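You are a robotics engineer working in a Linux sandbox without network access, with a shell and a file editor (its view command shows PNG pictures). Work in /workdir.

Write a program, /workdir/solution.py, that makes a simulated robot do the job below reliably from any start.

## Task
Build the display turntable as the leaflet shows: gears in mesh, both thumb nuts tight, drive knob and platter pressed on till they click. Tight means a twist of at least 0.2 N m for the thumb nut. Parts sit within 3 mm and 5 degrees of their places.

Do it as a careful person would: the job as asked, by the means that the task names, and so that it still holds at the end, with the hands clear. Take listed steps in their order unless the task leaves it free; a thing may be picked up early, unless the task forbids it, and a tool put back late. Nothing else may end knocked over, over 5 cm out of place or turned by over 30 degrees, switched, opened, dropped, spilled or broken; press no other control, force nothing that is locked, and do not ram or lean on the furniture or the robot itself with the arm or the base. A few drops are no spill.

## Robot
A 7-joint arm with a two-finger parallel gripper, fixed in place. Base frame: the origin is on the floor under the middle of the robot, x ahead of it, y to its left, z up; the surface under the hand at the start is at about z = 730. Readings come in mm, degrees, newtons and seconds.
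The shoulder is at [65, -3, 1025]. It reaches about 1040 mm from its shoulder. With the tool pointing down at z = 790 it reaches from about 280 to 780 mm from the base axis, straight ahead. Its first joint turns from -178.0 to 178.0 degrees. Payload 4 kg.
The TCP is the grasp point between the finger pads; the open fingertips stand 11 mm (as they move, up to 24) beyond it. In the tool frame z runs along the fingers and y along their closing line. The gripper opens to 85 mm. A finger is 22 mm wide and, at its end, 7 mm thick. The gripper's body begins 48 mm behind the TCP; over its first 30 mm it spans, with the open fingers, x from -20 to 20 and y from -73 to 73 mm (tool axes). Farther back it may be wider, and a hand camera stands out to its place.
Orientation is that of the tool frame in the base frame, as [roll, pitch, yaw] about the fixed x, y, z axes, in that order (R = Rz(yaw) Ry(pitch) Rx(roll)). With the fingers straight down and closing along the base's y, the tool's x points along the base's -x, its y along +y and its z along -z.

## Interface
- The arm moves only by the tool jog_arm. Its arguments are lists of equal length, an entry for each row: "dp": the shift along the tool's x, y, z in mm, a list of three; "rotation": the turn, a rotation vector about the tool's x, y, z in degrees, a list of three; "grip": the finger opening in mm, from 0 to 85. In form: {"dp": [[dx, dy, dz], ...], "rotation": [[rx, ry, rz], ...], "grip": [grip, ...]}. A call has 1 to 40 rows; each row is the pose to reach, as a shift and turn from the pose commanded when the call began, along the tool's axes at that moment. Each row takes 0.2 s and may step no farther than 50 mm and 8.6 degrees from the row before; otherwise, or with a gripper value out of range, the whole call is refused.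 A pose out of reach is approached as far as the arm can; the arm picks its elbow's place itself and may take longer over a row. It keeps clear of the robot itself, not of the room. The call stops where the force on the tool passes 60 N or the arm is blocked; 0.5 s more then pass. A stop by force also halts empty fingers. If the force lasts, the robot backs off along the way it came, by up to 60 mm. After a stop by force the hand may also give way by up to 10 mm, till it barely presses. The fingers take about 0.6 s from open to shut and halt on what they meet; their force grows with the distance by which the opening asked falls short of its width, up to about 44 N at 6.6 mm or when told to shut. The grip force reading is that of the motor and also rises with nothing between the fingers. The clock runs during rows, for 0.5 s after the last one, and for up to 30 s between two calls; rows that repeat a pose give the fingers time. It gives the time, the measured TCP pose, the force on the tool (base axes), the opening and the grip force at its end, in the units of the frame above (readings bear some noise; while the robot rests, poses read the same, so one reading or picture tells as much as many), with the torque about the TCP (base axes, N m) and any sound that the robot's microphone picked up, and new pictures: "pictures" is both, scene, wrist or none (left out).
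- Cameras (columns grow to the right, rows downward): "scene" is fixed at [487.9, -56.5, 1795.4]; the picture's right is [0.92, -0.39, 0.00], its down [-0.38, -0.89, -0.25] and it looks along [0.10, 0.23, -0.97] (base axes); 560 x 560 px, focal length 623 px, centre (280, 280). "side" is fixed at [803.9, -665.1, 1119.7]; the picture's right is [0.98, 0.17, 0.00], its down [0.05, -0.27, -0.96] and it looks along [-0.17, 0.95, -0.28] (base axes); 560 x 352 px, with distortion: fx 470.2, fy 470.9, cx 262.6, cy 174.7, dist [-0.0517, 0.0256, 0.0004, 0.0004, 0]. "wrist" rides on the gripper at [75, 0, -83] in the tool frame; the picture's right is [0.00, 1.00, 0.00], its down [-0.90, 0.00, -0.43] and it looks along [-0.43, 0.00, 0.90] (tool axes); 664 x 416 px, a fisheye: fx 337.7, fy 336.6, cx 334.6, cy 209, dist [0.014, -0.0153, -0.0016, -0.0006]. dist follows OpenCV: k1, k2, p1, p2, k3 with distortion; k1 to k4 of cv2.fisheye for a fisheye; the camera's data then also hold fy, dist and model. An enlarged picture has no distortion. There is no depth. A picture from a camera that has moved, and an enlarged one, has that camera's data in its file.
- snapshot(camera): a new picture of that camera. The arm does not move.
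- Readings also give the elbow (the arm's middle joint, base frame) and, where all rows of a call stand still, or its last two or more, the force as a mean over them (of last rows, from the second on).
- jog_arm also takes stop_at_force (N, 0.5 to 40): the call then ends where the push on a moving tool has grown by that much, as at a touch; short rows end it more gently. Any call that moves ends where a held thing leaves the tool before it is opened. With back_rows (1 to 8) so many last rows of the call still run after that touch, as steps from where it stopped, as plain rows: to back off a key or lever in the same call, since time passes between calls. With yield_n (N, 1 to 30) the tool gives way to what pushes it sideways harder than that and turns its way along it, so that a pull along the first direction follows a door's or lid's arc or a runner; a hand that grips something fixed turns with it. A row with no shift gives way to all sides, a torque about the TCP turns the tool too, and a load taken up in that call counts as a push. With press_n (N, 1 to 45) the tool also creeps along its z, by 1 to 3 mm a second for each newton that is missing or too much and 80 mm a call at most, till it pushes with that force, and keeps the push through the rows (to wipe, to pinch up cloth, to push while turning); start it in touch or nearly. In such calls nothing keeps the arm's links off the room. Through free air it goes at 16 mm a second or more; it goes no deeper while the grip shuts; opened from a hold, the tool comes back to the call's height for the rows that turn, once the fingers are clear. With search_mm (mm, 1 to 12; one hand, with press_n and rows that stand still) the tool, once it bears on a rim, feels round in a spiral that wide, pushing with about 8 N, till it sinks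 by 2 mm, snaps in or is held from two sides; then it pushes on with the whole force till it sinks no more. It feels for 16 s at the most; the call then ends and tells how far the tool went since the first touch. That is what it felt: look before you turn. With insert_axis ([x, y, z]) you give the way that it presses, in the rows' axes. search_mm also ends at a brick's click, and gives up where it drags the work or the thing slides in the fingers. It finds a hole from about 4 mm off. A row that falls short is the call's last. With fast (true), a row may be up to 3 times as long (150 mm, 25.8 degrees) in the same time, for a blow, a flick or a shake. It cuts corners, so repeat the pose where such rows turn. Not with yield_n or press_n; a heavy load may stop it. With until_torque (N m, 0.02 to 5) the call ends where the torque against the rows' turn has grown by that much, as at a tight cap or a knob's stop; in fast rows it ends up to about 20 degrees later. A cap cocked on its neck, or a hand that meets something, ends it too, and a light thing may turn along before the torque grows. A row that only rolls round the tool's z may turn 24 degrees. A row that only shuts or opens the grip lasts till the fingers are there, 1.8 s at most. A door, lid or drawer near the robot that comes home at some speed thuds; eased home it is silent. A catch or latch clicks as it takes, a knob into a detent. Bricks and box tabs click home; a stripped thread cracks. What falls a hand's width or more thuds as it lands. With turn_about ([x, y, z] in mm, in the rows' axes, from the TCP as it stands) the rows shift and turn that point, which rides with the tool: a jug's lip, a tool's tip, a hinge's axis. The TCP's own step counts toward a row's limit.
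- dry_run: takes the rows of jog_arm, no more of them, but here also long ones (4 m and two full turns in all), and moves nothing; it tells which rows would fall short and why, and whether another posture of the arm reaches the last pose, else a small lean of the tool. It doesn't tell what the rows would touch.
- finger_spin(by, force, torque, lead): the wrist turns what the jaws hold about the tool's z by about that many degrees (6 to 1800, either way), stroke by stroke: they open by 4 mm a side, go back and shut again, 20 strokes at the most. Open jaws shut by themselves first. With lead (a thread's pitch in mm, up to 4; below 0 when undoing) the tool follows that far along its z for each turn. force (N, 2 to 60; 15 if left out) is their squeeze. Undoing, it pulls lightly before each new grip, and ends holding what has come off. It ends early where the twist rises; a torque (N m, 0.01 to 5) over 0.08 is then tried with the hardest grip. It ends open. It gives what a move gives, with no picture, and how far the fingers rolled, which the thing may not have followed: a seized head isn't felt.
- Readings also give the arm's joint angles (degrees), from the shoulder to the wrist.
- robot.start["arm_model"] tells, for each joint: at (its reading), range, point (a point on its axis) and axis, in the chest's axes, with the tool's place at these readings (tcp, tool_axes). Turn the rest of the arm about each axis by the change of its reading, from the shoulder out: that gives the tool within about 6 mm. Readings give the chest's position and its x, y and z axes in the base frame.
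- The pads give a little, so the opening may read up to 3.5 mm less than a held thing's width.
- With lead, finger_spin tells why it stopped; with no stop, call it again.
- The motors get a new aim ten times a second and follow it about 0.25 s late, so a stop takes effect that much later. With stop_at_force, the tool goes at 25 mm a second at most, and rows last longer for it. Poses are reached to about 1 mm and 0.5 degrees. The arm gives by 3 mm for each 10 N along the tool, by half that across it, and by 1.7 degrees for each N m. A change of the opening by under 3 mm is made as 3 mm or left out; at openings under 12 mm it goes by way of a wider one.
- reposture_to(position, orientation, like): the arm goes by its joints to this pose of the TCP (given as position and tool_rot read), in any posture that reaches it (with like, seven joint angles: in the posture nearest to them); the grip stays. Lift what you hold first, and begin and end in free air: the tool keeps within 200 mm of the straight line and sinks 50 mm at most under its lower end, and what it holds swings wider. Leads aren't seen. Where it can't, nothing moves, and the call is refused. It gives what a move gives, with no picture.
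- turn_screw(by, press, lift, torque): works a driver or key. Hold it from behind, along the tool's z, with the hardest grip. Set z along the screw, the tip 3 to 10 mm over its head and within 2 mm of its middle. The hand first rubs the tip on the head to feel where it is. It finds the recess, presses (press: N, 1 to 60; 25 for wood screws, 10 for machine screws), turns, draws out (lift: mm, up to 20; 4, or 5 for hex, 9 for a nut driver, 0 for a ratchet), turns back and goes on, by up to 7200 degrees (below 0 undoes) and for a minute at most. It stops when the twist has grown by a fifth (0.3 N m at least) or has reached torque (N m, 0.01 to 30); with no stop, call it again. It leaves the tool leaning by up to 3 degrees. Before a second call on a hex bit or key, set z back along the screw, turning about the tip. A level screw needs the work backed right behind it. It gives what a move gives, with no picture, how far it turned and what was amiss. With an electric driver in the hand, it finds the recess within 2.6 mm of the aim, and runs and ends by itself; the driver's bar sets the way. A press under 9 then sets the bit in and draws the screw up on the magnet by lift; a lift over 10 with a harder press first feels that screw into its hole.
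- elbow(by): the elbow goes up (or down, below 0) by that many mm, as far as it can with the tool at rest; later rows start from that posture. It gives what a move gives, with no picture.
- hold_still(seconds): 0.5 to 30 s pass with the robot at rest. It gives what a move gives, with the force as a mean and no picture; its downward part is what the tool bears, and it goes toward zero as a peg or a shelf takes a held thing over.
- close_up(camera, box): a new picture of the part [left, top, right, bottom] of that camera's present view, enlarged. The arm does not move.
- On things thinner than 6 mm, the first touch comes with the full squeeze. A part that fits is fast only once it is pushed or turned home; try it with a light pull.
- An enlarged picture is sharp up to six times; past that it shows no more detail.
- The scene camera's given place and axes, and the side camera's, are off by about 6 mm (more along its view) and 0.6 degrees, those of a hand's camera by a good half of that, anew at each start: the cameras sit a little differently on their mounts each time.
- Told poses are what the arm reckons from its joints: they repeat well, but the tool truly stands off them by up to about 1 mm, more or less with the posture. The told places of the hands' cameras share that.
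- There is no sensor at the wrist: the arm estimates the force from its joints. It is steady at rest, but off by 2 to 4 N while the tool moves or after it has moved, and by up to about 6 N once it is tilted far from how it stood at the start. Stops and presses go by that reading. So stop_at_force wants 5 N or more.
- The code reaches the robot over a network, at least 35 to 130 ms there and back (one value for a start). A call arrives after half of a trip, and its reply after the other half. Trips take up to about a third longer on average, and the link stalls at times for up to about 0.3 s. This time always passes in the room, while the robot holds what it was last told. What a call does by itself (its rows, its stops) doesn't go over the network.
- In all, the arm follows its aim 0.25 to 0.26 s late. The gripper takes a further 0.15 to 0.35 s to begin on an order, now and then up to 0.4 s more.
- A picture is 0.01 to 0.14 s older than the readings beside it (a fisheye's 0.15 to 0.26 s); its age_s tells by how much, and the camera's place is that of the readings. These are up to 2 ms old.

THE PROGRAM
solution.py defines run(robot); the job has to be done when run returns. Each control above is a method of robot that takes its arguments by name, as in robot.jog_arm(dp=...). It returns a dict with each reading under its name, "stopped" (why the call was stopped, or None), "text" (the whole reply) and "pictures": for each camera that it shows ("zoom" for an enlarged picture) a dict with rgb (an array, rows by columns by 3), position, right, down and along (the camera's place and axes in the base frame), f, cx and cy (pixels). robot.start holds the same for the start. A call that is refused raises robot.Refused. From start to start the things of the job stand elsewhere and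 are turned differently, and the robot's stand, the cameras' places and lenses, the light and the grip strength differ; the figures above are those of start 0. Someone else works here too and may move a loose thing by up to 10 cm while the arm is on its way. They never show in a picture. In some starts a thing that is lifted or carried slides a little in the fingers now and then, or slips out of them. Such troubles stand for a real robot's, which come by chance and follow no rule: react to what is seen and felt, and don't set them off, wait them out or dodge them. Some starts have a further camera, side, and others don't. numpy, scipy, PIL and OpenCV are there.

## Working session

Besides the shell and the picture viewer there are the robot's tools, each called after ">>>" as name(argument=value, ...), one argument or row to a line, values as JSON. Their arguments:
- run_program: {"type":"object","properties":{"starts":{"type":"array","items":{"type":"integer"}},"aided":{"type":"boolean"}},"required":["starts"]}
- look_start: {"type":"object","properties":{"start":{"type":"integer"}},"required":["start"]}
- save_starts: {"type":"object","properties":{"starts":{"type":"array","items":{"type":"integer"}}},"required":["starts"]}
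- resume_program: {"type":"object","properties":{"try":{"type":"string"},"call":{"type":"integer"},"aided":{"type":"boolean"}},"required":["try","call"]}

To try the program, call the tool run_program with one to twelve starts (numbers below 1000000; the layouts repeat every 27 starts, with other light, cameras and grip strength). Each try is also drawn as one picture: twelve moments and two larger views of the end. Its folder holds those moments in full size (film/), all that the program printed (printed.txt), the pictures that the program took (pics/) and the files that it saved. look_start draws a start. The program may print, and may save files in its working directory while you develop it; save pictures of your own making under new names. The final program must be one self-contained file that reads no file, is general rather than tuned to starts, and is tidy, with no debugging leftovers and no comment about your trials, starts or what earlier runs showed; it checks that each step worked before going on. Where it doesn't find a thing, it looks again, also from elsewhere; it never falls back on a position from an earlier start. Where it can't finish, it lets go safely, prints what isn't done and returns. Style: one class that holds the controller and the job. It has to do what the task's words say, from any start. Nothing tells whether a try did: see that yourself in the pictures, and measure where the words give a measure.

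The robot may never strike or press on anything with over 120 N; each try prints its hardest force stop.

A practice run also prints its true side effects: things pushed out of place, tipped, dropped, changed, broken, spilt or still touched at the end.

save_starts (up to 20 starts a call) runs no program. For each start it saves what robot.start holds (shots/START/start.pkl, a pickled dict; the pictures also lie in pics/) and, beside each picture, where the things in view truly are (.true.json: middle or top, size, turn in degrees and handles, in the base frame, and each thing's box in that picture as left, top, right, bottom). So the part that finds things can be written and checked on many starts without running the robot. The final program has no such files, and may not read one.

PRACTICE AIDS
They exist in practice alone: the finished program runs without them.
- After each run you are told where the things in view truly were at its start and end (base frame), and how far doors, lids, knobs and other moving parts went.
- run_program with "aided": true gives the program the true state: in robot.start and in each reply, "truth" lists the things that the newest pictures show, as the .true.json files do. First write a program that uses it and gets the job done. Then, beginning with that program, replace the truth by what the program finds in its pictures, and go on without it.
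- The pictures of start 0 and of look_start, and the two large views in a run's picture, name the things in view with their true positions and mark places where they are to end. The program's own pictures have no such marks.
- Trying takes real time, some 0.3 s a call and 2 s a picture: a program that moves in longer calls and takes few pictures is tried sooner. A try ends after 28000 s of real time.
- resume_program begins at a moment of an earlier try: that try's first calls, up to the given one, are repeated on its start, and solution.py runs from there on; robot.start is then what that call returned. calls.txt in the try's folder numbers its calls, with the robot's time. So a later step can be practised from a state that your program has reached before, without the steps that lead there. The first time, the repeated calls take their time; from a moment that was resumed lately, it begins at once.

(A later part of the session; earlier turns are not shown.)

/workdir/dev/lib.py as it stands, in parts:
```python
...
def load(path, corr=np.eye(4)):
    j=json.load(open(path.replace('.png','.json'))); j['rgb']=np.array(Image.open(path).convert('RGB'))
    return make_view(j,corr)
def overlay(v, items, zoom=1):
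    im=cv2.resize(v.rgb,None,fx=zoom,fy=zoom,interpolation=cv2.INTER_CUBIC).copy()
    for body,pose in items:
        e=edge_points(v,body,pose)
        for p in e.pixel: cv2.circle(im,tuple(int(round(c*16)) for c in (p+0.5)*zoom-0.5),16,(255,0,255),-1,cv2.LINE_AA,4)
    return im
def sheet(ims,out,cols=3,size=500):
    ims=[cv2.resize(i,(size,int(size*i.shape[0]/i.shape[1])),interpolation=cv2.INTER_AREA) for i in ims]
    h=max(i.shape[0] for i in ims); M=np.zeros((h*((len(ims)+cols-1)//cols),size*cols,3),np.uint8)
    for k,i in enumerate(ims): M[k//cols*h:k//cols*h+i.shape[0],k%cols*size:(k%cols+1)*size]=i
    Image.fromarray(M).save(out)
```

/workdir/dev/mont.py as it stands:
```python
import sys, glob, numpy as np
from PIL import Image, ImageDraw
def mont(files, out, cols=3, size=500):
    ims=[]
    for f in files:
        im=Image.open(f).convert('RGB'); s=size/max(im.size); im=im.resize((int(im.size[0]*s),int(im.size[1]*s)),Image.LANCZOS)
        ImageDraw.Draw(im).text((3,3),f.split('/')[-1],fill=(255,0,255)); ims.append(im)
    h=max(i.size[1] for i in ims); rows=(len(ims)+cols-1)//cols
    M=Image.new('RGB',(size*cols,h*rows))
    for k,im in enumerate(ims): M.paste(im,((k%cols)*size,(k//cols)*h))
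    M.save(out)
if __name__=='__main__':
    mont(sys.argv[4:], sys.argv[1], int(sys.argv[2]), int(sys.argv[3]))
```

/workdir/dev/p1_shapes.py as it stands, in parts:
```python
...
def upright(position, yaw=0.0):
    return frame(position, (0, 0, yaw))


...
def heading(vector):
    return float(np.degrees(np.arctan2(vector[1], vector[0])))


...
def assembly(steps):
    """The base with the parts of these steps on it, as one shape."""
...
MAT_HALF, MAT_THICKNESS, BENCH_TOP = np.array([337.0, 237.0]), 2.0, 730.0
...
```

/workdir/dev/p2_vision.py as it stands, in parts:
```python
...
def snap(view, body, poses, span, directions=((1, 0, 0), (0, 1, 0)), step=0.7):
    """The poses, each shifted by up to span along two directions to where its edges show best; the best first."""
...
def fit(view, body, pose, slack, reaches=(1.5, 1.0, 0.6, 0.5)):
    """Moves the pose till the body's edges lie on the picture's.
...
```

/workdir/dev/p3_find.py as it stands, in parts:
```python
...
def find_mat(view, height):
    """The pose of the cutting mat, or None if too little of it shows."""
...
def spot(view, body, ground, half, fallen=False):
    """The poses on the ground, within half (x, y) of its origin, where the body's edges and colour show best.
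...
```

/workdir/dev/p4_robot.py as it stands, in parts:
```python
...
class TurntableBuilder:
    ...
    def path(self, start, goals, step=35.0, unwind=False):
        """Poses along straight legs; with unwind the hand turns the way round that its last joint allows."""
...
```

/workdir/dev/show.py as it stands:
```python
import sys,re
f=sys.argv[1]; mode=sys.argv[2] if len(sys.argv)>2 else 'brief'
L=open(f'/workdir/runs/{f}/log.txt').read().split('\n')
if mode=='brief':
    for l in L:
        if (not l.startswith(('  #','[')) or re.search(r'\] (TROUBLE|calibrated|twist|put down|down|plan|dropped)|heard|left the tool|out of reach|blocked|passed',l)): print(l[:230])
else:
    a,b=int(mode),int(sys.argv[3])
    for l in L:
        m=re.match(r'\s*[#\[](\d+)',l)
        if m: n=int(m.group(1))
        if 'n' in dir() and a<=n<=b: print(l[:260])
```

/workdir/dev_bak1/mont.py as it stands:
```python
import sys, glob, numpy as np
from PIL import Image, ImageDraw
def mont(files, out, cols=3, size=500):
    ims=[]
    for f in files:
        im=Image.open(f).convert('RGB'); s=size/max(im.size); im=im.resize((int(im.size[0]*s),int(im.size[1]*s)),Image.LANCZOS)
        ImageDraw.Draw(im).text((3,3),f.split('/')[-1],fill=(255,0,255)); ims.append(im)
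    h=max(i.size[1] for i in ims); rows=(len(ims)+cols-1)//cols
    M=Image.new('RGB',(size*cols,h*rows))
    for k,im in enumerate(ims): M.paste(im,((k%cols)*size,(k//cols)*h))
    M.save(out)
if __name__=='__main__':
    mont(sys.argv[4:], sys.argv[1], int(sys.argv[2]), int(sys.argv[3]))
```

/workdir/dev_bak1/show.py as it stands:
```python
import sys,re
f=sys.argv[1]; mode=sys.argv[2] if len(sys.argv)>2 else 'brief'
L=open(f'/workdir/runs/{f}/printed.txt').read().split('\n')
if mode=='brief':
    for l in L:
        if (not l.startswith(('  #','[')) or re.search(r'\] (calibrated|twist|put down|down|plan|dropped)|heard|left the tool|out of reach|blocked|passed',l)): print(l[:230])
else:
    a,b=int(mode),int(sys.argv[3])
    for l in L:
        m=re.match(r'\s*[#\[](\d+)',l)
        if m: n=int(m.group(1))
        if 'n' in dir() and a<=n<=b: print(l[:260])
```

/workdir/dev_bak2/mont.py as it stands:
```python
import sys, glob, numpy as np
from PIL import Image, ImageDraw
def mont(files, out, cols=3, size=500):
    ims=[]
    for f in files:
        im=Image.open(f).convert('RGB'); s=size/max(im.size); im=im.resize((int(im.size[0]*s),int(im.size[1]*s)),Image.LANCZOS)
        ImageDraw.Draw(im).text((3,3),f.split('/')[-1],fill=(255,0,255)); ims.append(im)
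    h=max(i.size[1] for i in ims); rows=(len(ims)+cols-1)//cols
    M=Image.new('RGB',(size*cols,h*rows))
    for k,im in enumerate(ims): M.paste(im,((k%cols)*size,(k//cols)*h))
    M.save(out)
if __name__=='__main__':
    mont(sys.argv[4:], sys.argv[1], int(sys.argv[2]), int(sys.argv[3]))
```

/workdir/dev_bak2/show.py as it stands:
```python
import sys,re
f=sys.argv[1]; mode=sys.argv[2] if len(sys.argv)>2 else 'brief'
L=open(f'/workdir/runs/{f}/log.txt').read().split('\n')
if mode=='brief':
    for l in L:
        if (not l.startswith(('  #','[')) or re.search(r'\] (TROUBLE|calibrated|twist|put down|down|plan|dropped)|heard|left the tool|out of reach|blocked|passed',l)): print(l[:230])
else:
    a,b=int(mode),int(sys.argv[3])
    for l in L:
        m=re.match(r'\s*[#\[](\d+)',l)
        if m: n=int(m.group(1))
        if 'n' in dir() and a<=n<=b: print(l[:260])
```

```bash
cd /workdir && python3 dev/show.py 018_start17 0 30 | cut -c1-220; ls runs/018_start17/pics | grep png | tr '\n' ' '; echo; python3 dev/show.py 018_start19 | cut -c1-200 | tail -32
```

```text
[1] bench (674.50 309.00 732.00 | yaw -45.00 tip 0.00 -0.00) <(693.89 354.85 732.00 | yaw -48.74 tip 0.00 0.00) sup 0.61 n 72>
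[3] find base scene <(638.04 276.33 741.76 | yaw -44.80 tip 0.00 0.00) sup 0.42 n 384>
[4] find base scene <(859.35 314.85 729.88 | yaw -12.63 tip 0.00 0.00) sup 0.41 n 27>
[5] find base scene <(799.60 321.82 731.62 | yaw -57.43 tip 0.00 0.00) sup 0.42 n 31>
[6] find base scene <(887.03 314.74 728.60 | yaw -107.60 tip 0.00 0.00) sup 0.34 n 67>
[7] find base scene <(686.17 405.10 727.91 | yaw -47.36 tip 0.00 0.00) sup 0.40 n 56>
  #8 jog_arm dp=14 grip=85.00 -> [111.1, 376.3, 1044.5] F[0.7, 1.0, -0.8] Tz0.01 w85.3 q[71, 11, -14, 95, 3, 74, 117] t6.8 
[9] bench (674.50 309.00 732.00 | yaw -45.00 tip 0.00 -0.00) <(691.62 353.85 732.00 | yaw -47.29 tip 0.00 0.00) sup 0.65 n 72>
[11] find base scene <(641.92 278.93 732.84 | yaw -44.80 tip 0.00 0.00) sup 0.47 n 384>
[12] find base scene <(857.65 316.65 730.94 | yaw -12.33 tip 0.00 0.00) sup 0.39 n 28>
[13] find base scene <(799.81 321.49 731.70 | yaw 122.44 tip 0.00 0.00) sup 0.42 n 31>
[14] find base scene <(922.23 270.03 732.74 | yaw 35.16 tip 0.00 0.00) sup 0.54 n 115>
[15] find base scene <(887.51 314.28 730.25 | yaw -107.55 tip 0.00 0.00) sup 0.29 n 77>
  #16 jog_arm dp=31 grip=85.00 -> [360.5, -232.6, 1044.6] F[0.5, 1.0, 1.1] Tz0.11 w85.3 q[-5, 12, 41, 96, -8, 75, 130] t17.0 
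[17] bench (674.50 309.00 732.00 | yaw -45.00 tip 0.00 -0.00) <(693.90 354.90 732.00 | yaw -48.76 tip 0.00 0.00) sup 0.60 n 72>
[19] find base scene <(637.47 276.12 743.98 | yaw -45.18 tip 0.00 0.00) sup 0.40 n 382>
[20] find base scene <(799.75 321.56 731.66 | yaw -57.53 tip 0.00 0.00) sup 0.32 n 31>
[21] find base scene <(858.90 313.84 732.05 | yaw 167.35 tip 0.00 0.00) sup 0.40 n 30>
[22] find base scene <(887.44 314.01 729.20 | yaw -107.55 tip 0.00 0.00) sup 0.41 n 69>
[23] find base scene <(924.73 265.80 733.02 | yaw 32.53 tip 0.00 0.00) sup 0.34 n 125>
  #24 jog_arm dp=1 grip=85.00 -> [360.5, -232.5, 1044.6] F[0.5, 1.0, 1.1] Tz0.12 w85.3 q[-5, 12, 41, 96, -8, 75, 130] t21.0 
  #25 elbow by=300 -> [360.5, -232.4, 1044.7] F[0.4, 1.0, 1.0] Tz0.12 w85.3 q[-5, 12, 41, 96, -8, 75, 130] t22.0 ['out of reach, approached as far as the arm can: row 1']
  #26 jog_arm dp=17 grip=85.00 -> [554.8, 187.7, 930.3] F[-0.7, 0.2, 0.5] Tz-0.01 w85.3 q[41, 38, 35, 80, -22, 69, 23] t26.0 

000_scene.png 000_side.png 000_wrist.png 001_scene.png 002_scene.png 003_zoom.png 004_zoom.png 005_zoom.png 006_zoom.png 007_zoom.png 010_scene.png 011_scene.png 012_zoom.png 013_zoom.png 014_zoom.png 015_zoom.png 016_zoom.png 019_scene.png 020_scene.png 021_zoom.png 022_zoom.png 023_zoom.png 024_zoom.png 025_zoom.png 
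  #4 elbow by=300 -> [450.2, 91.9, 1080.2] F[-0.5, -0.1, 0.4] Tz-0.2 w85.2 q[-19, 17, -43, 85, 12, 83, 155] t4.5 ['out of reach, approached as far as the arm can: row 1']
[18] calibrated (0.70 5.65 3.45 | yaw -0.45 tip 0.09 -0.01) [0.01, 0.09, -0.45] (556.58 426.71 732.69 | yaw -34.32 tip 0.00 0.00) 0.19
[41] plan white gear (345.07 591.30 732.69 | yaw -50.77 tip 0.00 0.00) 64.26 0 38.47 34
[57] down (29.39 0.09 13.85 | yaw -24.96 tip -0.10 -0.00)
[62] plan yellow gear (434.84 611.41 732.82 | yaw -40.01 tip 0.00 0.00) 58.49 8 31.86 34
[72] put down (336.11 575.94 732.55 | yaw -34.24 tip -0.04 -0.09)
[75] plan yellow gear (336.11 575.94 732.69 | yaw -34.24 tip 0.00 -0.00) 64.39 0 36.90 34
[91] down (-21.94 -0.20 19.71 | yaw -86.36 tip 0.08 0.12)
[93] down (-21.61 -0.26 13.91 | yaw -79.56 tip 0.15 0.16)
[98] plan red gear (253.69 544.09 732.83 | yaw -40.12 tip 0.00 0.00) 70.40 0 45.96 34
[114] down (-57.22 0.63 14.02 | yaw 48.25 tip -0.07 -0.19)
[119] plan spacer (471.70 252.20 732.08 | yaw -44.43 tip -0.10 -0.13) 31.49 0 29.58 34
[135] down (-102.95 -0.11 12.16 | yaw -31.11 tip 0.14 0.06)
[140] plan spacer (402.91 535.82 732.55 | yaw -44.43 tip 0.00 0.00) 57.38 0 27.11 34
[156] down (103.36 0.49 11.94 | yaw -12.01 tip -0.00 -0.10)
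[161] plan bridge bar (478.08 335.54 732.62 | yaw -48.35 tip 0.00 0.00) -48.35 0 38.57 48
[177] down (0.17 0.27 43.97 | yaw 0.21 tip 0.00 0.20)
[179] down (0.42 0.25 34.56 | yaw 0.01 tip -0.80 -0.20)
[184] plan thumb nut (605.68 168.88 732.53 | yaw -44.42 tip 0.00 0.00) 17.20 0 26.10 42
[200] down (-102.75 -0.17 51.30 | yaw 28.36 tip -0.36 -0.16)
[215] twist 0.55 43.84
[218] TROUBLE the thumb nut does not sit in its place
[221] plan thumb nut (470.88 484.82 775.53 | yaw -34.08 tip 3.10 4.21) -40.28 0 5.26 42
  #233 jog_arm dp=13 grip=0.00 -> [473.4, 435.4, 872.3] F[-1.6, 0.0, 0.0] Tz-0.11 w0.0 q[40, 48, -13, 68, 10, 64, 4] t584.9 ['stopped in row 4: the held thing left the tool; the commanded pose is ']
[233] TROUBLE the thumb nut has slipped out of the fingers
[240] TROUBLE there is no free grasp on the thumb nut
[243] TROUBLE there is no free grasp on the thumb nut
[246] TROUBLE there is no free grasp on the thumb nut
[249] TROUBLE there is no free grasp on the thumb nut
[252] TROUBLE there is no free grasp on the thumb nut
```

```bash
cd /workdir && python3 dev/show.py 018_start19 200 240 | cut -c1-220; ls runs/018_start19/pics | grep png | tail -32 | tr '\n' ' '; python3 dev/mont.py /tmp/m.png 2 560 runs/018_start17/pics/010_scene.png runs/018_start17/pics/012_zoom.png runs/018_start17/pics/000_wrist.png runs/018_start17/pics/000_side.png
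```

```text
  #200 jog_arm dp=12 grip=0.00 stop_at_force=9 -> [471.5, 485.3, 811.4] F[-0.7, -2.2, 2.5] Tz-0.21 w24.1 q[45, 57, -9, 60, 8, 63, 2] t356.8 
[200] down (-102.75 -0.17 51.30 | yaw 28.36 tip -0.36 -0.16)
  #201 jog_arm dp=2 grip=0.00 -> [471.5, 485.3, 811.4] F[0.5, -1.6, -1.3] Tz-0.19 w24.1 q[46, 57, -9, 60, 8, 63, 2] t357.8 
  #202 jog_arm dp=3 grip=35.00 -> [471.5, 485.3, 812.3] F[-1.0, 1.0, -0.1] Tz-0.11 w35.2 q[46, 57, -9, 60, 8, 63, 2] t359.4 
  #203 jog_arm dp=2 grip=35.00 -> [471.2, 485.3, 842.3] F[-2.3, 1.0, -0.4] Tz-0.06 w35.2 q[46, 54, -9, 58, 8, 67, 2] t360.4 
  #204 jog_arm dp=5 grip=35.00 -> [446.3, 448.4, 834.9] F[-1.4, 1.1, 0.6] Tz-0.06 w35.2 q[44, 50, -10, 70, 8, 60, 1] t362.0 
[205] part thumb nut <(471.50 485.81 784.08 | yaw -34.08 tip 0.00 0.00) sup 0.96 n 111> 1.00 0.96
  #206 jog_arm dp=5 grip=36.00 -> [470.9, 485.1, 835.8] F[-2.0, 0.7, 0.1] Tz-0.2 w35.2 q[46, 56, -9, 57, 8, 68, 2] t363.9 
  #207 jog_arm dp=9 grip=36.00 stop_at_force=9 -> [472.3, 485.7, 811.3] F[-1.5, 0.9, 0.5] Tz-0.11 w35.2 q[46, 58, -9, 58, 8, 66, 1] t366.3 
  #208 finger_spin by=1800 torque=0.40 lead=1.00 -> [472.2, 486.0, 809.5] F[-0.7, -0.3, 1.4] Tz-0.16 w36.0 q[61, 59, 29, 58, -27, 69, -160] t429.7 ['fingers rolled: 900.0']
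  #209 jog_arm dp=3 grip=36.00 -> [471.2, 485.4, 808.7] F[-1.6, -0.2, 0.5] Tz-0.21 w36.0 q[62, 59, 29, 59, -27, 68, -160] t430.9 
  #210 finger_spin by=1800 torque=0.40 lead=1.00 -> [471.8, 485.5, 804.7] F[-0.3, 1.2, 0.0] Tz-0.16 w36.0 q[61, 59, 29, 60, -27, 68, -159] t490.3 ['fingers rolled: 720.0']
  #211 jog_arm dp=3 grip=36.00 -> [472.1, 485.4, 804.9] F[-0.8, 1.3, -0.3] Tz-0.11 w36.0 q[62, 59, 29, 59, -27, 68, -160] t491.5 
  #212 finger_spin by=1800 torque=0.40 lead=1.00 -> [471.7, 486.0, 803.8] F[-1.9, 0.2, -0.1] Tz-0.18 w36.0 q[48, 58, -5, 58, 5, 64, -22] t553.8 ['fingers rolled: 553.0', 'stopped: the twist at the wrist rose to the torqu
  #213 jog_arm dp=3 grip=0.00 -> [471.7, 486.0, 803.9] F[-1.3, 0.2, 0.0] Tz-0.28 w24.1 q[48, 58, -5, 58, 5, 64, -22] t555.4 
  #214 jog_arm dp=5 grip=0.00 -> [471.6, 485.9, 803.9] F[-1.1, 0.5, -0.8] Tz0.32 w24.4 q[48, 58, -4, 59, 4, 64, -24] t557.0 
  #215 jog_arm dp=3 grip=36.00 -> [471.6, 485.9, 803.9] F[-1.6, 0.0, -0.9] Tz-0.17 w36.0 q[48, 58, -4, 59, 4, 64, -25] t558.6 
[215] twist 0.55 43.84
  #216 jog_arm dp=2 grip=36.00 -> [471.5, 485.9, 834.1] F[-0.7, 0.6, 0.4] Tz-0.21 w36.0 q[48, 56, -4, 57, 4, 68, -25] t559.6 
  #217 jog_arm dp=8 grip=36.00 -> [446.4, 448.1, 833.7] F[-1.3, 1.1, 0.4] Tz-0.14 w36.0 q[44, 50, -11, 70, 10, 60, 0] t561.8 
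[218] part thumb nut <(470.88 484.82 775.53 | yaw -34.08 tip 3.10 4.21) sup 1.00 n 92> 1.00 1.00
[218] TROUBLE the thumb nut does not sit in its place
  #219 jog_arm dp=3 grip=36.00 -> [446.4, 448.1, 833.7] F[-1.3, 1.1, 0.3] Tz-0.14 w36.0 q[44, 50, -11, 70, 10, 60, 0] t563.2 
  #220 jog_arm dp=4 grip=36.00 -> [446.4, 448.1, 833.7] F[-1.3, 1.1, 0.3] Tz-0.14 w36.0 q[44, 50, -11, 70, 10, 60, 0] t564.6 
[221] part thumb nut <(471.69 485.87 776.54 | yaw -34.08 tip 0.00 0.00) sup 0.96 n 111> 0.00 0.00
[221] plan thumb nut (470.88 484.82 775.53 | yaw -34.08 tip 3.10 4.21) -40.28 0 5.26 42
  #222 jog_arm dp=18 grip=42.00 -> [472.4, 487.0, 882.1] F[-2.7, -0.4, 0.6] Tz-0.13 w42.0 q[53, 58, 11, 42, -9, 85, -86] t569.3 
[223] part thumb nut <(471.12 485.78 776.16 | yaw -34.10 tip 0.64 -0.01) sup 0.96 n 117> 1.00 0.96
  #225 jog_arm dp=3 grip=42.00 -> [471.6, 485.7, 834.6] F[-1.3, 0.3, 0.0] Tz-0.25 w42.0 q[54, 56, 10, 57, -9, 68, -84] t571.6 
  #226 jog_arm dp=10 grip=42.00 stop_at_force=9 -> [471.1, 485.5, 802.8] F[-1.4, 0.0, 0.8] Tz-0.12 w42.0 q[54, 58, 10, 59, -10, 65, -84] t574.2 
  #227 jog_arm dp=3 grip=0.00 -> [471.4, 485.9, 803.1] F[0.1, 1.9, 0.7] Tz-0.13 w26.0 q[54, 58, 10, 59, -10, 64, -84] t576.0 
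  #228 jog_arm dp=9 grip=0.00 -> [471.9, 481.4, 877.7] F[1.5, -1.8, -13.3] Tz-0.04 w26.0 q[53, 53, 10, 53, -9, 75, -85] t578.4 
[229] held thumb nut <(469.31 482.58 846.77 | yaw -34.36 tip 3.05 0.14) sup 0.68 n 93> (-2.58 0.18 30.96 | yaw -5.88 tip -1.94 0.97) (0.00 0.00 26.94 | yaw -5.90 tip -0.20 0.30)
  #230 jog_arm dp=19 grip=0.00 -> [440.6, 442.0, 842.6] F[-3.9, 1.7, -10.8] Tz-0.07 w24.4 q[41, 47, -13, 74, 10, 58, 1] t583.1 
[231] held thumb nut <(439.88 443.93 810.32 | yaw 62.18 tip 8.30 -2.16) sup 0.93 n 95> (0.13 -0.89 32.33 | yaw -5.99 tip -4.72 -6.71) (-2.58 0.18 30.96 | yaw -5.88 tip -1.94 0.97)
[232] base <(559.59 430.08 732.69 | yaw -34.08 tip 0.00 0.00) sup 0.19 n 231>
  #233 jog_arm dp=13 grip=0.00 -> [473.4, 435.4, 872.3] F[-1.6, 0.0, 0.0] Tz-0.11 w0.0 q[40, 48, -13, 68, 10, 64, 4] t584.9 ['stopped in row 4: the held thing left the tool; the commanded pose is ']
[233] TROUBLE the thumb nut has slipped out of the fingers
  #234 jog_arm dp=3 grip=85.00 -> [473.3, 435.3, 872.6] F[-1.1, -0.2, -0.1] Tz-0.1 w85.2 q[40, 48, -13, 68, 10, 64, 4] t586.9 
  #235 jog_arm dp=5 grip=85.00 -> [446.2, 448.0, 822.0] F[-1.7, 0.6, 0.4] Tz-0.03 w85.2 q[43, 51, -12, 71, 11, 59, 0] t588.5 
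[236] part thumb nut <(471.97 483.41 789.70 | yaw -34.08 tip 0.00 0.00) sup 0.34 n 111> 0.92 0.34
  #237 jog_arm dp=6 grip=85.00 -> [463.0, 424.2, 913.6] F[-1.6, -0.1, 0.8] Tz-0.15 w85.2 q[41, 44, -10, 66, 8, 70, -5] t590.6 
[238] candidate thumb nut <(421.71 437.42 735.56 | yaw -44.40 tip 1.44 3.12) sup 0.38 n 117> 0.38
[239] part thumb nut <(421.69 436.73 736.42 | yaw -44.50 tip 5.77 6.19) sup 0.28 n 117> 1.00 0.28
[239] candidate thumb nut <(607.84 361.58 759.25 | yaw -106.32 tip -17.53 -51.90) sup 0.73 n 154> 0.73
[240] part thumb nut <(601.94 351.77 767.75 | yaw -106.41 tip -17.54 -51.68) sup 0.76 n 150> 1.00 0.76
[240] TROUBLE there is no free grasp on the thumb nut
181_zoom.png 184_zoom.png 192_zoom.png 194_zoom.png 195_wrist.png 201_zoom.png 203_zoom.png 204_zoom.png 207_zoom.png 217_zoom.png 220_zoom.png 221_wrist.png 226_zoom.png 228_zoom.png 229_zoom.png 233_zoom.png 240_zoom.png 256_zoom.png 259_zoom.png 261_zoom.png 262_wrist.png 267_zoom.png 270_zoom.png 271_zoom.png 275_zoom.png 277_wrist.png 278_zoom.png 279_zoom.png 282_zoom.png 285_zoom.png 288_zoom.png 291_zoom.png 
```

View /tmp/m.png

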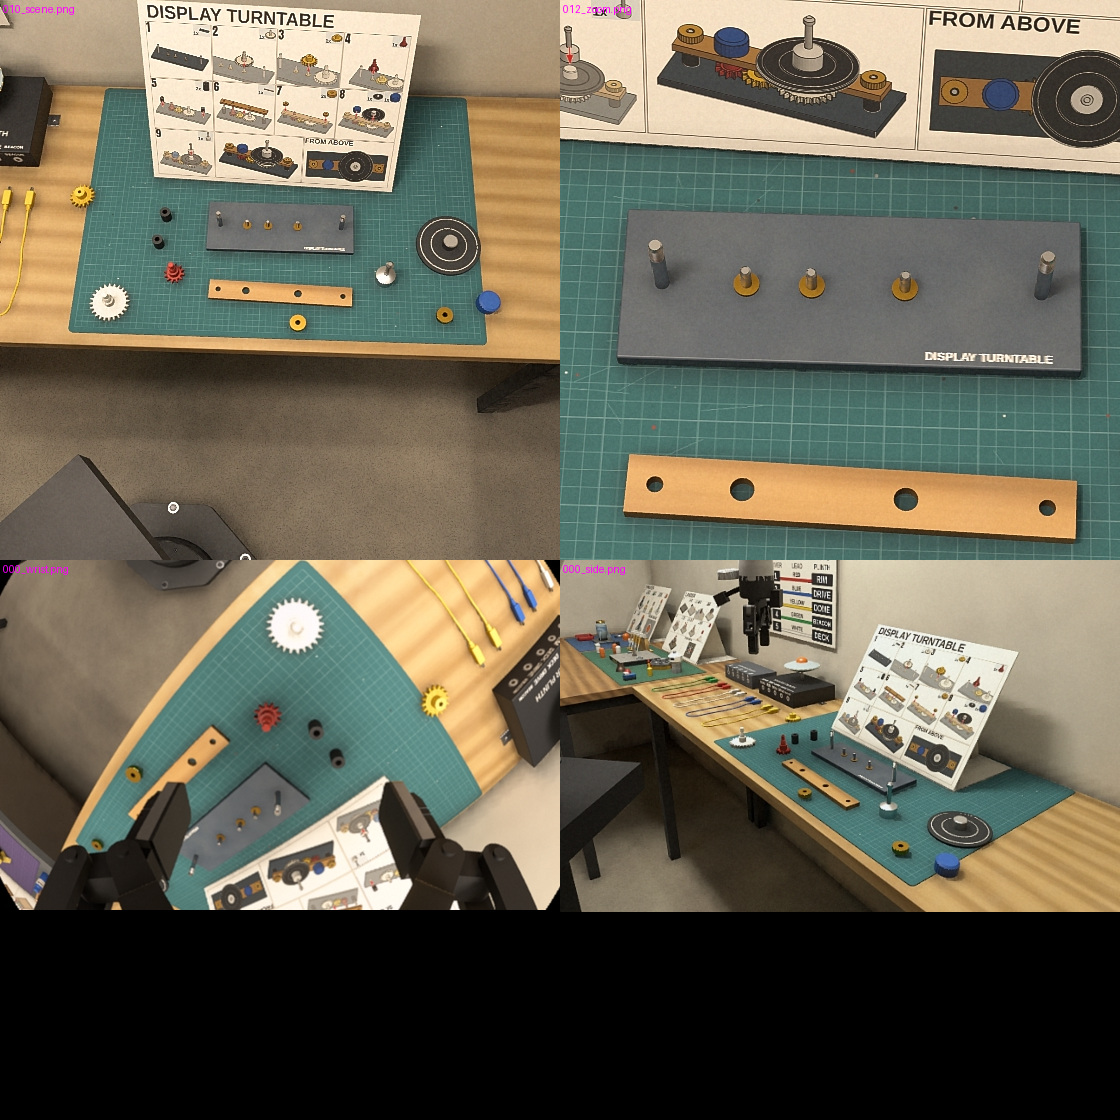

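```bash
cd /workdir && cat > dev/t9.py <<'E'
import sys; sys.path.insert(0,'dev')
from lib import *
body=assembly([])
v=load('runs/018_start17/pics/012_zoom.png'); w=load('runs/018_start17/pics/011_scene.png')
mat=find_mat(w,732); c=spot(w,body,mat,MAT_HALF)
print([(round(m,2),np.round(p[:3,3]),round(heading(p[:3,0]))) for m,p in c[:5]])
pose=c[0][1]; ims=[]
for yaw in (0,180):
    s=fit(v,body,pose@upright((0,0,0),yaw),(5,5,10,0,0,1),(4,3,2,1.5,1,0.6)); print(s.pose[:3,3],s.support); ims.append(overlay(v,[(body,s.pose)],2))
    t=time.time()
    poses=[pose@upright((0,0,z),yaw+d) for z in range(-18,19,9) for d in (-2.5,-1.25,0,1.25,2.5)]
    p=snap(v,body,poses,10,step=1.0)[0]
    s=fit(v,body,p,(5,5,10,0,0,1),(2,1.5,1,0.6)); print(' snap',s.pose[:3,3],heading(s.pose[:3,0]),s.support,time.time()-t); ims.append(overlay(v,[(body,s.pose)],2))
sheet([i[300:850] for i in ims],'/tmp/m.png',2,800)
E
python3 dev/t9.py
```

```text
[(np.float32(0.44), array([639., 281., 732.]), -45), (np.float32(0.34), array([860., 314., 732.]), 167), (np.float32(0.33), array([800., 321., 732.]), -58), (np.float32(0.3), array([924., 268., 732.]), 32), (np.float32(0.3), array([888., 314., 732.]), -108)]
[637.95706482 276.2785529  742.29349266] 0.41465053763440857
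 snap [646.64639961 282.39726023 722.06185766] -45.05393886449464 0.9462365591397848 0.3556175231933594
[635.05507053 274.16375901 748.08786597] 0.30683355886332875
 snap [650.90240097 276.07851223 725.04737665] 134.8730128511919 0.47023004059539913 0.3451104164123535
```

View /tmp/m.png

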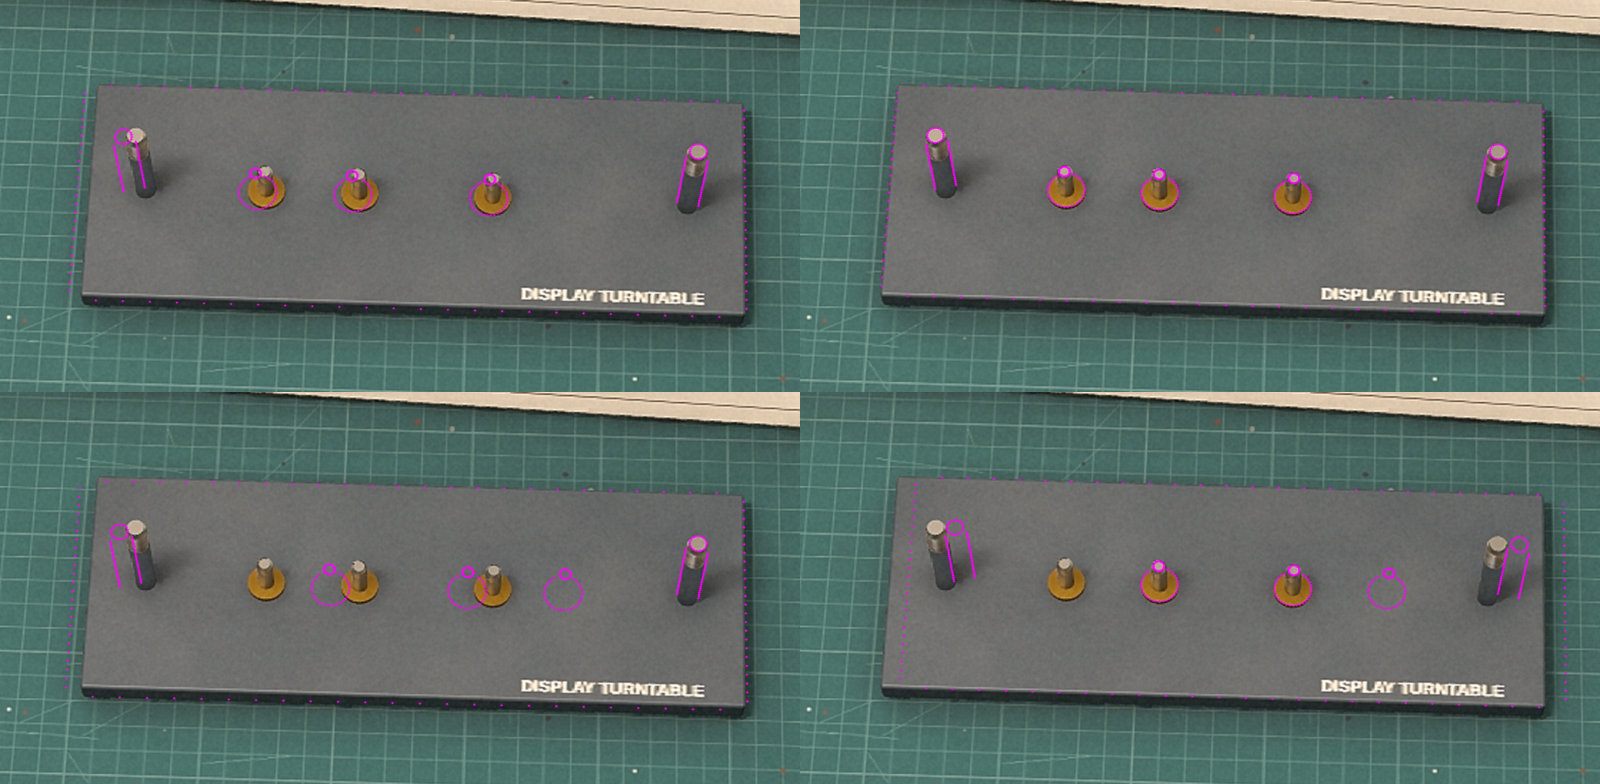

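```bash
cd /workdir && for r in 017_start8 018_start16; do echo == $r; grep -n -A9 "left the tool" runs/$r/log.txt | cut -c1-200 | grep -v "^--" | grep "left the\|part \|plan\|TROUBLE" ; done; grep -B3 "left the tool" runs/018_start16/log.txt | cut -c1-170; echo; grep -h "model mount" runs/018_start18/log.txt | head -8 | cut -c1-200; grep "calibrated\|leaflet\|bench" runs/018_start18/log.txt | cut -c1-200; cat dev/t6.py
```

```text
== 017_start8
367:  #332 jog_arm dp=19 grip=0.00 stop_at_force=9 -> [662.4, 193.5, 777.8] F[-1.7, 0.2, 0.5] Tz0.06 w21.2 q[16, 54, -4, 73, 4, 45, -2] t921.8 ['stopped in row 9: the held thing left the tool; the com
368-[332] TROUBLE the model mount has slipped out of the fingers
371-[335] part model mount <(558.00 378.44 800.35 | yaw -42.68 tip 0.00 0.00) sup 0.39 n 163> 1.00 0.39
374-[338] part model mount <(654.12 190.52 731.93 | yaw -45.00 tip 0.00 0.00) sup 0.94 n 172> 1.00 0.94
375-[338] plan model mount (654.12 190.52 731.93 | yaw -45.00 tip 0.00 0.00) 17.79 0 41.18 48
== 018_start16
131:  #115 jog_arm dp=9 grip=0.00 -> [310.6, 376.1, 840.1] F[0.4, -0.3, -1.0] Tz-0.19 w0.0 q[52, 34, -7, 102, 6, 44, -6] t208.5 ['stopped in row 8: the held thing left the tool; the commanded pose is 
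132-[115] TROUBLE the spacer has slipped out of the fingers
135-[118] part spacer <(528.00 397.06 751.16 | yaw -39.24 tip 0.00 0.00) sup 0.25 n 103> 0.62 0.25
138-[121] part spacer <(311.88 378.02 732.08 | yaw -45.35 tip 0.00 0.00) sup 0.96 n 119> 1.00 0.96
139-[121] plan spacer (311.88 378.02 732.08 | yaw -45.35 tip 0.00 0.00) 56.34 0 39.74 34
242:  #216 jog_arm dp=9 grip=0.00 -> [610.4, 97.6, 839.3] F[-1.3, -1.4, 2.1] Tz-0.1 w0.0 q[9, 45, -2, 78, 2, 56, 14] t389.4 ['stopped in row 8: the held thing left the tool; the commanded pose is ']
243-[216] TROUBLE the thumb nut has slipped out of the fingers
246-[219] part thumb nut <(527.30 405.00 783.63 | yaw -39.07 tip 1.35 -2.27) sup 0.27 n 113> 1.00 0.27
249-[222] part thumb nut <(612.44 92.11 732.23 | yaw -45.51 tip 0.00 0.00) sup 0.95 n 117> 1.00 0.95
250-[222] plan thumb nut (612.44 92.11 732.23 | yaw -45.51 tip 0.00 0.00) 9.49 0 17.53 42
  #112 jog_arm dp=3 grip=34.00 -> [310.6, 376.3, 792.1] F[1.6, -0.5, 0.8] Tz-0.18 w34.6 q[52, 39, -7, 104, 7, 37, -6] t202.6 
  #113 jog_arm dp=10 grip=34.00 stop_at_force=9 -> [310.8, 376.2, 760.2] F[-1.1, -2.3, 0.3] Tz0.05 w34.6 q[52, 43, -6, 105, 7, 32, -7] t205.1 
  #114 jog_arm dp=3 grip=0.00 -> [310.7, 376.2, 760.2] F[-1.2, -1.1, 0.6] Tz-0.12 w17.5 q[53, 43, -5, 105, 8, 33, -7] t206.7 
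  #115 jog_arm dp=9 grip=0.00 -> [310.6, 376.1, 840.1] F[0.4, -0.3, -1.0] Tz-0.19 w0.0 q[52, 34, -7, 102, 6, 44, -6] t208.5 ['stopped in row 8: the held thing left the to
--
  #213 jog_arm dp=3 grip=42.00 -> [610.8, 97.3, 791.2] F[0.4, -1.1, 1.8] Tz-0.17 w42.2 q[9, 49, -2, 80, 2, 50, 13] t383.4 
  #214 jog_arm dp=10 grip=42.00 stop_at_force=9 -> [610.9, 97.0, 758.8] F[0.8, -2.2, 0.2] Tz-0.08 w42.2 q[9, 52, -2, 81, 2, 47, 13] t386.0 
  #215 jog_arm dp=3 grip=0.00 -> [611.0, 96.9, 759.0] F[0.9, -2.4, 0.2] Tz-0.08 w24.3 q[9, 52, -2, 81, 2, 47, 13] t387.5 
  #216 jog_arm dp=9 grip=0.00 -> [610.4, 97.6, 839.3] F[-1.3, -1.4, 2.1] Tz-0.1 w0.0 q[9, 45, -2, 78, 2, 56, 14] t389.4 ['stopped in row 8: the held thing left the tool; 

[38] candidate model mount <(1002.30 298.24 731.84 | yaw -44.56 tip 3.76 -3.71) sup 0.91 n 141> 0.91
[39] part model mount <(1001.73 298.13 732.57 | yaw -44.56 tip 4.35 -4.32) sup 0.95 n 192> 1.00 0.95
[341] TROUBLE there is no free grasp on the model mount
[344] part model mount <(604.23 394.69 791.67 | yaw -45.21 tip 0.00 0.00) sup 0.26 n 162> 1.00 0.26
[344] TROUBLE there is no free grasp on the model mount
[347] part model mount <(601.92 393.30 794.10 | yaw -45.21 tip 1.46 1.04) sup 0.25 n 149> 1.00 0.25
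[347] TROUBLE there is no free grasp on the model mount
[350] part model mount <(604.31 395.15 791.63 | yaw -45.21 tip 0.00 0.00) sup 0.24 n 161> 1.00 0.24
[1] bench (636.53 420.02 732.00 | yaw -44.56 tip 0.00 -0.00) <(706.38 418.61 732.00 | yaw -45.42 tip 0.00 0.00) sup 0.90 n 72>
[19] calibrated (0.60 -2.69 -2.47 | yaw -0.54 tip -0.24 0.04) [-0.04, -0.24, -0.54] (587.22 411.99 732.40 | yaw -45.19 tip 0.00 0.00) 0.30
[21] leaflet <(709.03 416.41 732.40 | yaw -45.50 tip 0.00 0.00) sup 0.58 n 57>
import sys; sys.path.insert(0,'dev')
from lib import *
for s in range(20):
    st=start(s); m=st['arm_model']; sh=np.array([*m['point'][0][:2],m['point'][1][2]])+st['chest position']
    T=truth(s); t=[t for t in T if t['name']=='turntable base']
    if not t: print(s,'none'); continue
    t=t[0]; b=upright((*t['centre'][:2],732),t['yaw'])
    out=[]
    for x in POSTS:
        out.append([int(norm(carry(b,(x,0,z+27+309.5))-sh)) for z in (44,63,78)])
    print(s,np.round(sh),out, 'facing-bearing',int(wrap(t['yaw']+90-heading(b[:3,3]-sh),180)))
```

```bash
cd /workdir && ls runs/018_start18/film | head -20; python3 dev/mont.py /tmp/m.png 2 660 runs/018_start18/pics/000_scene.png runs/018_start18/pics/000_side.png
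```

```text
00_0s.png
01_13s.png
02_46s.png
03_72s.png
04_110s.png
05_145s.png
06_210s.png
07_268s.png
08_373s.png
09_620s.png
10_908s.png
11_1005s.png
```

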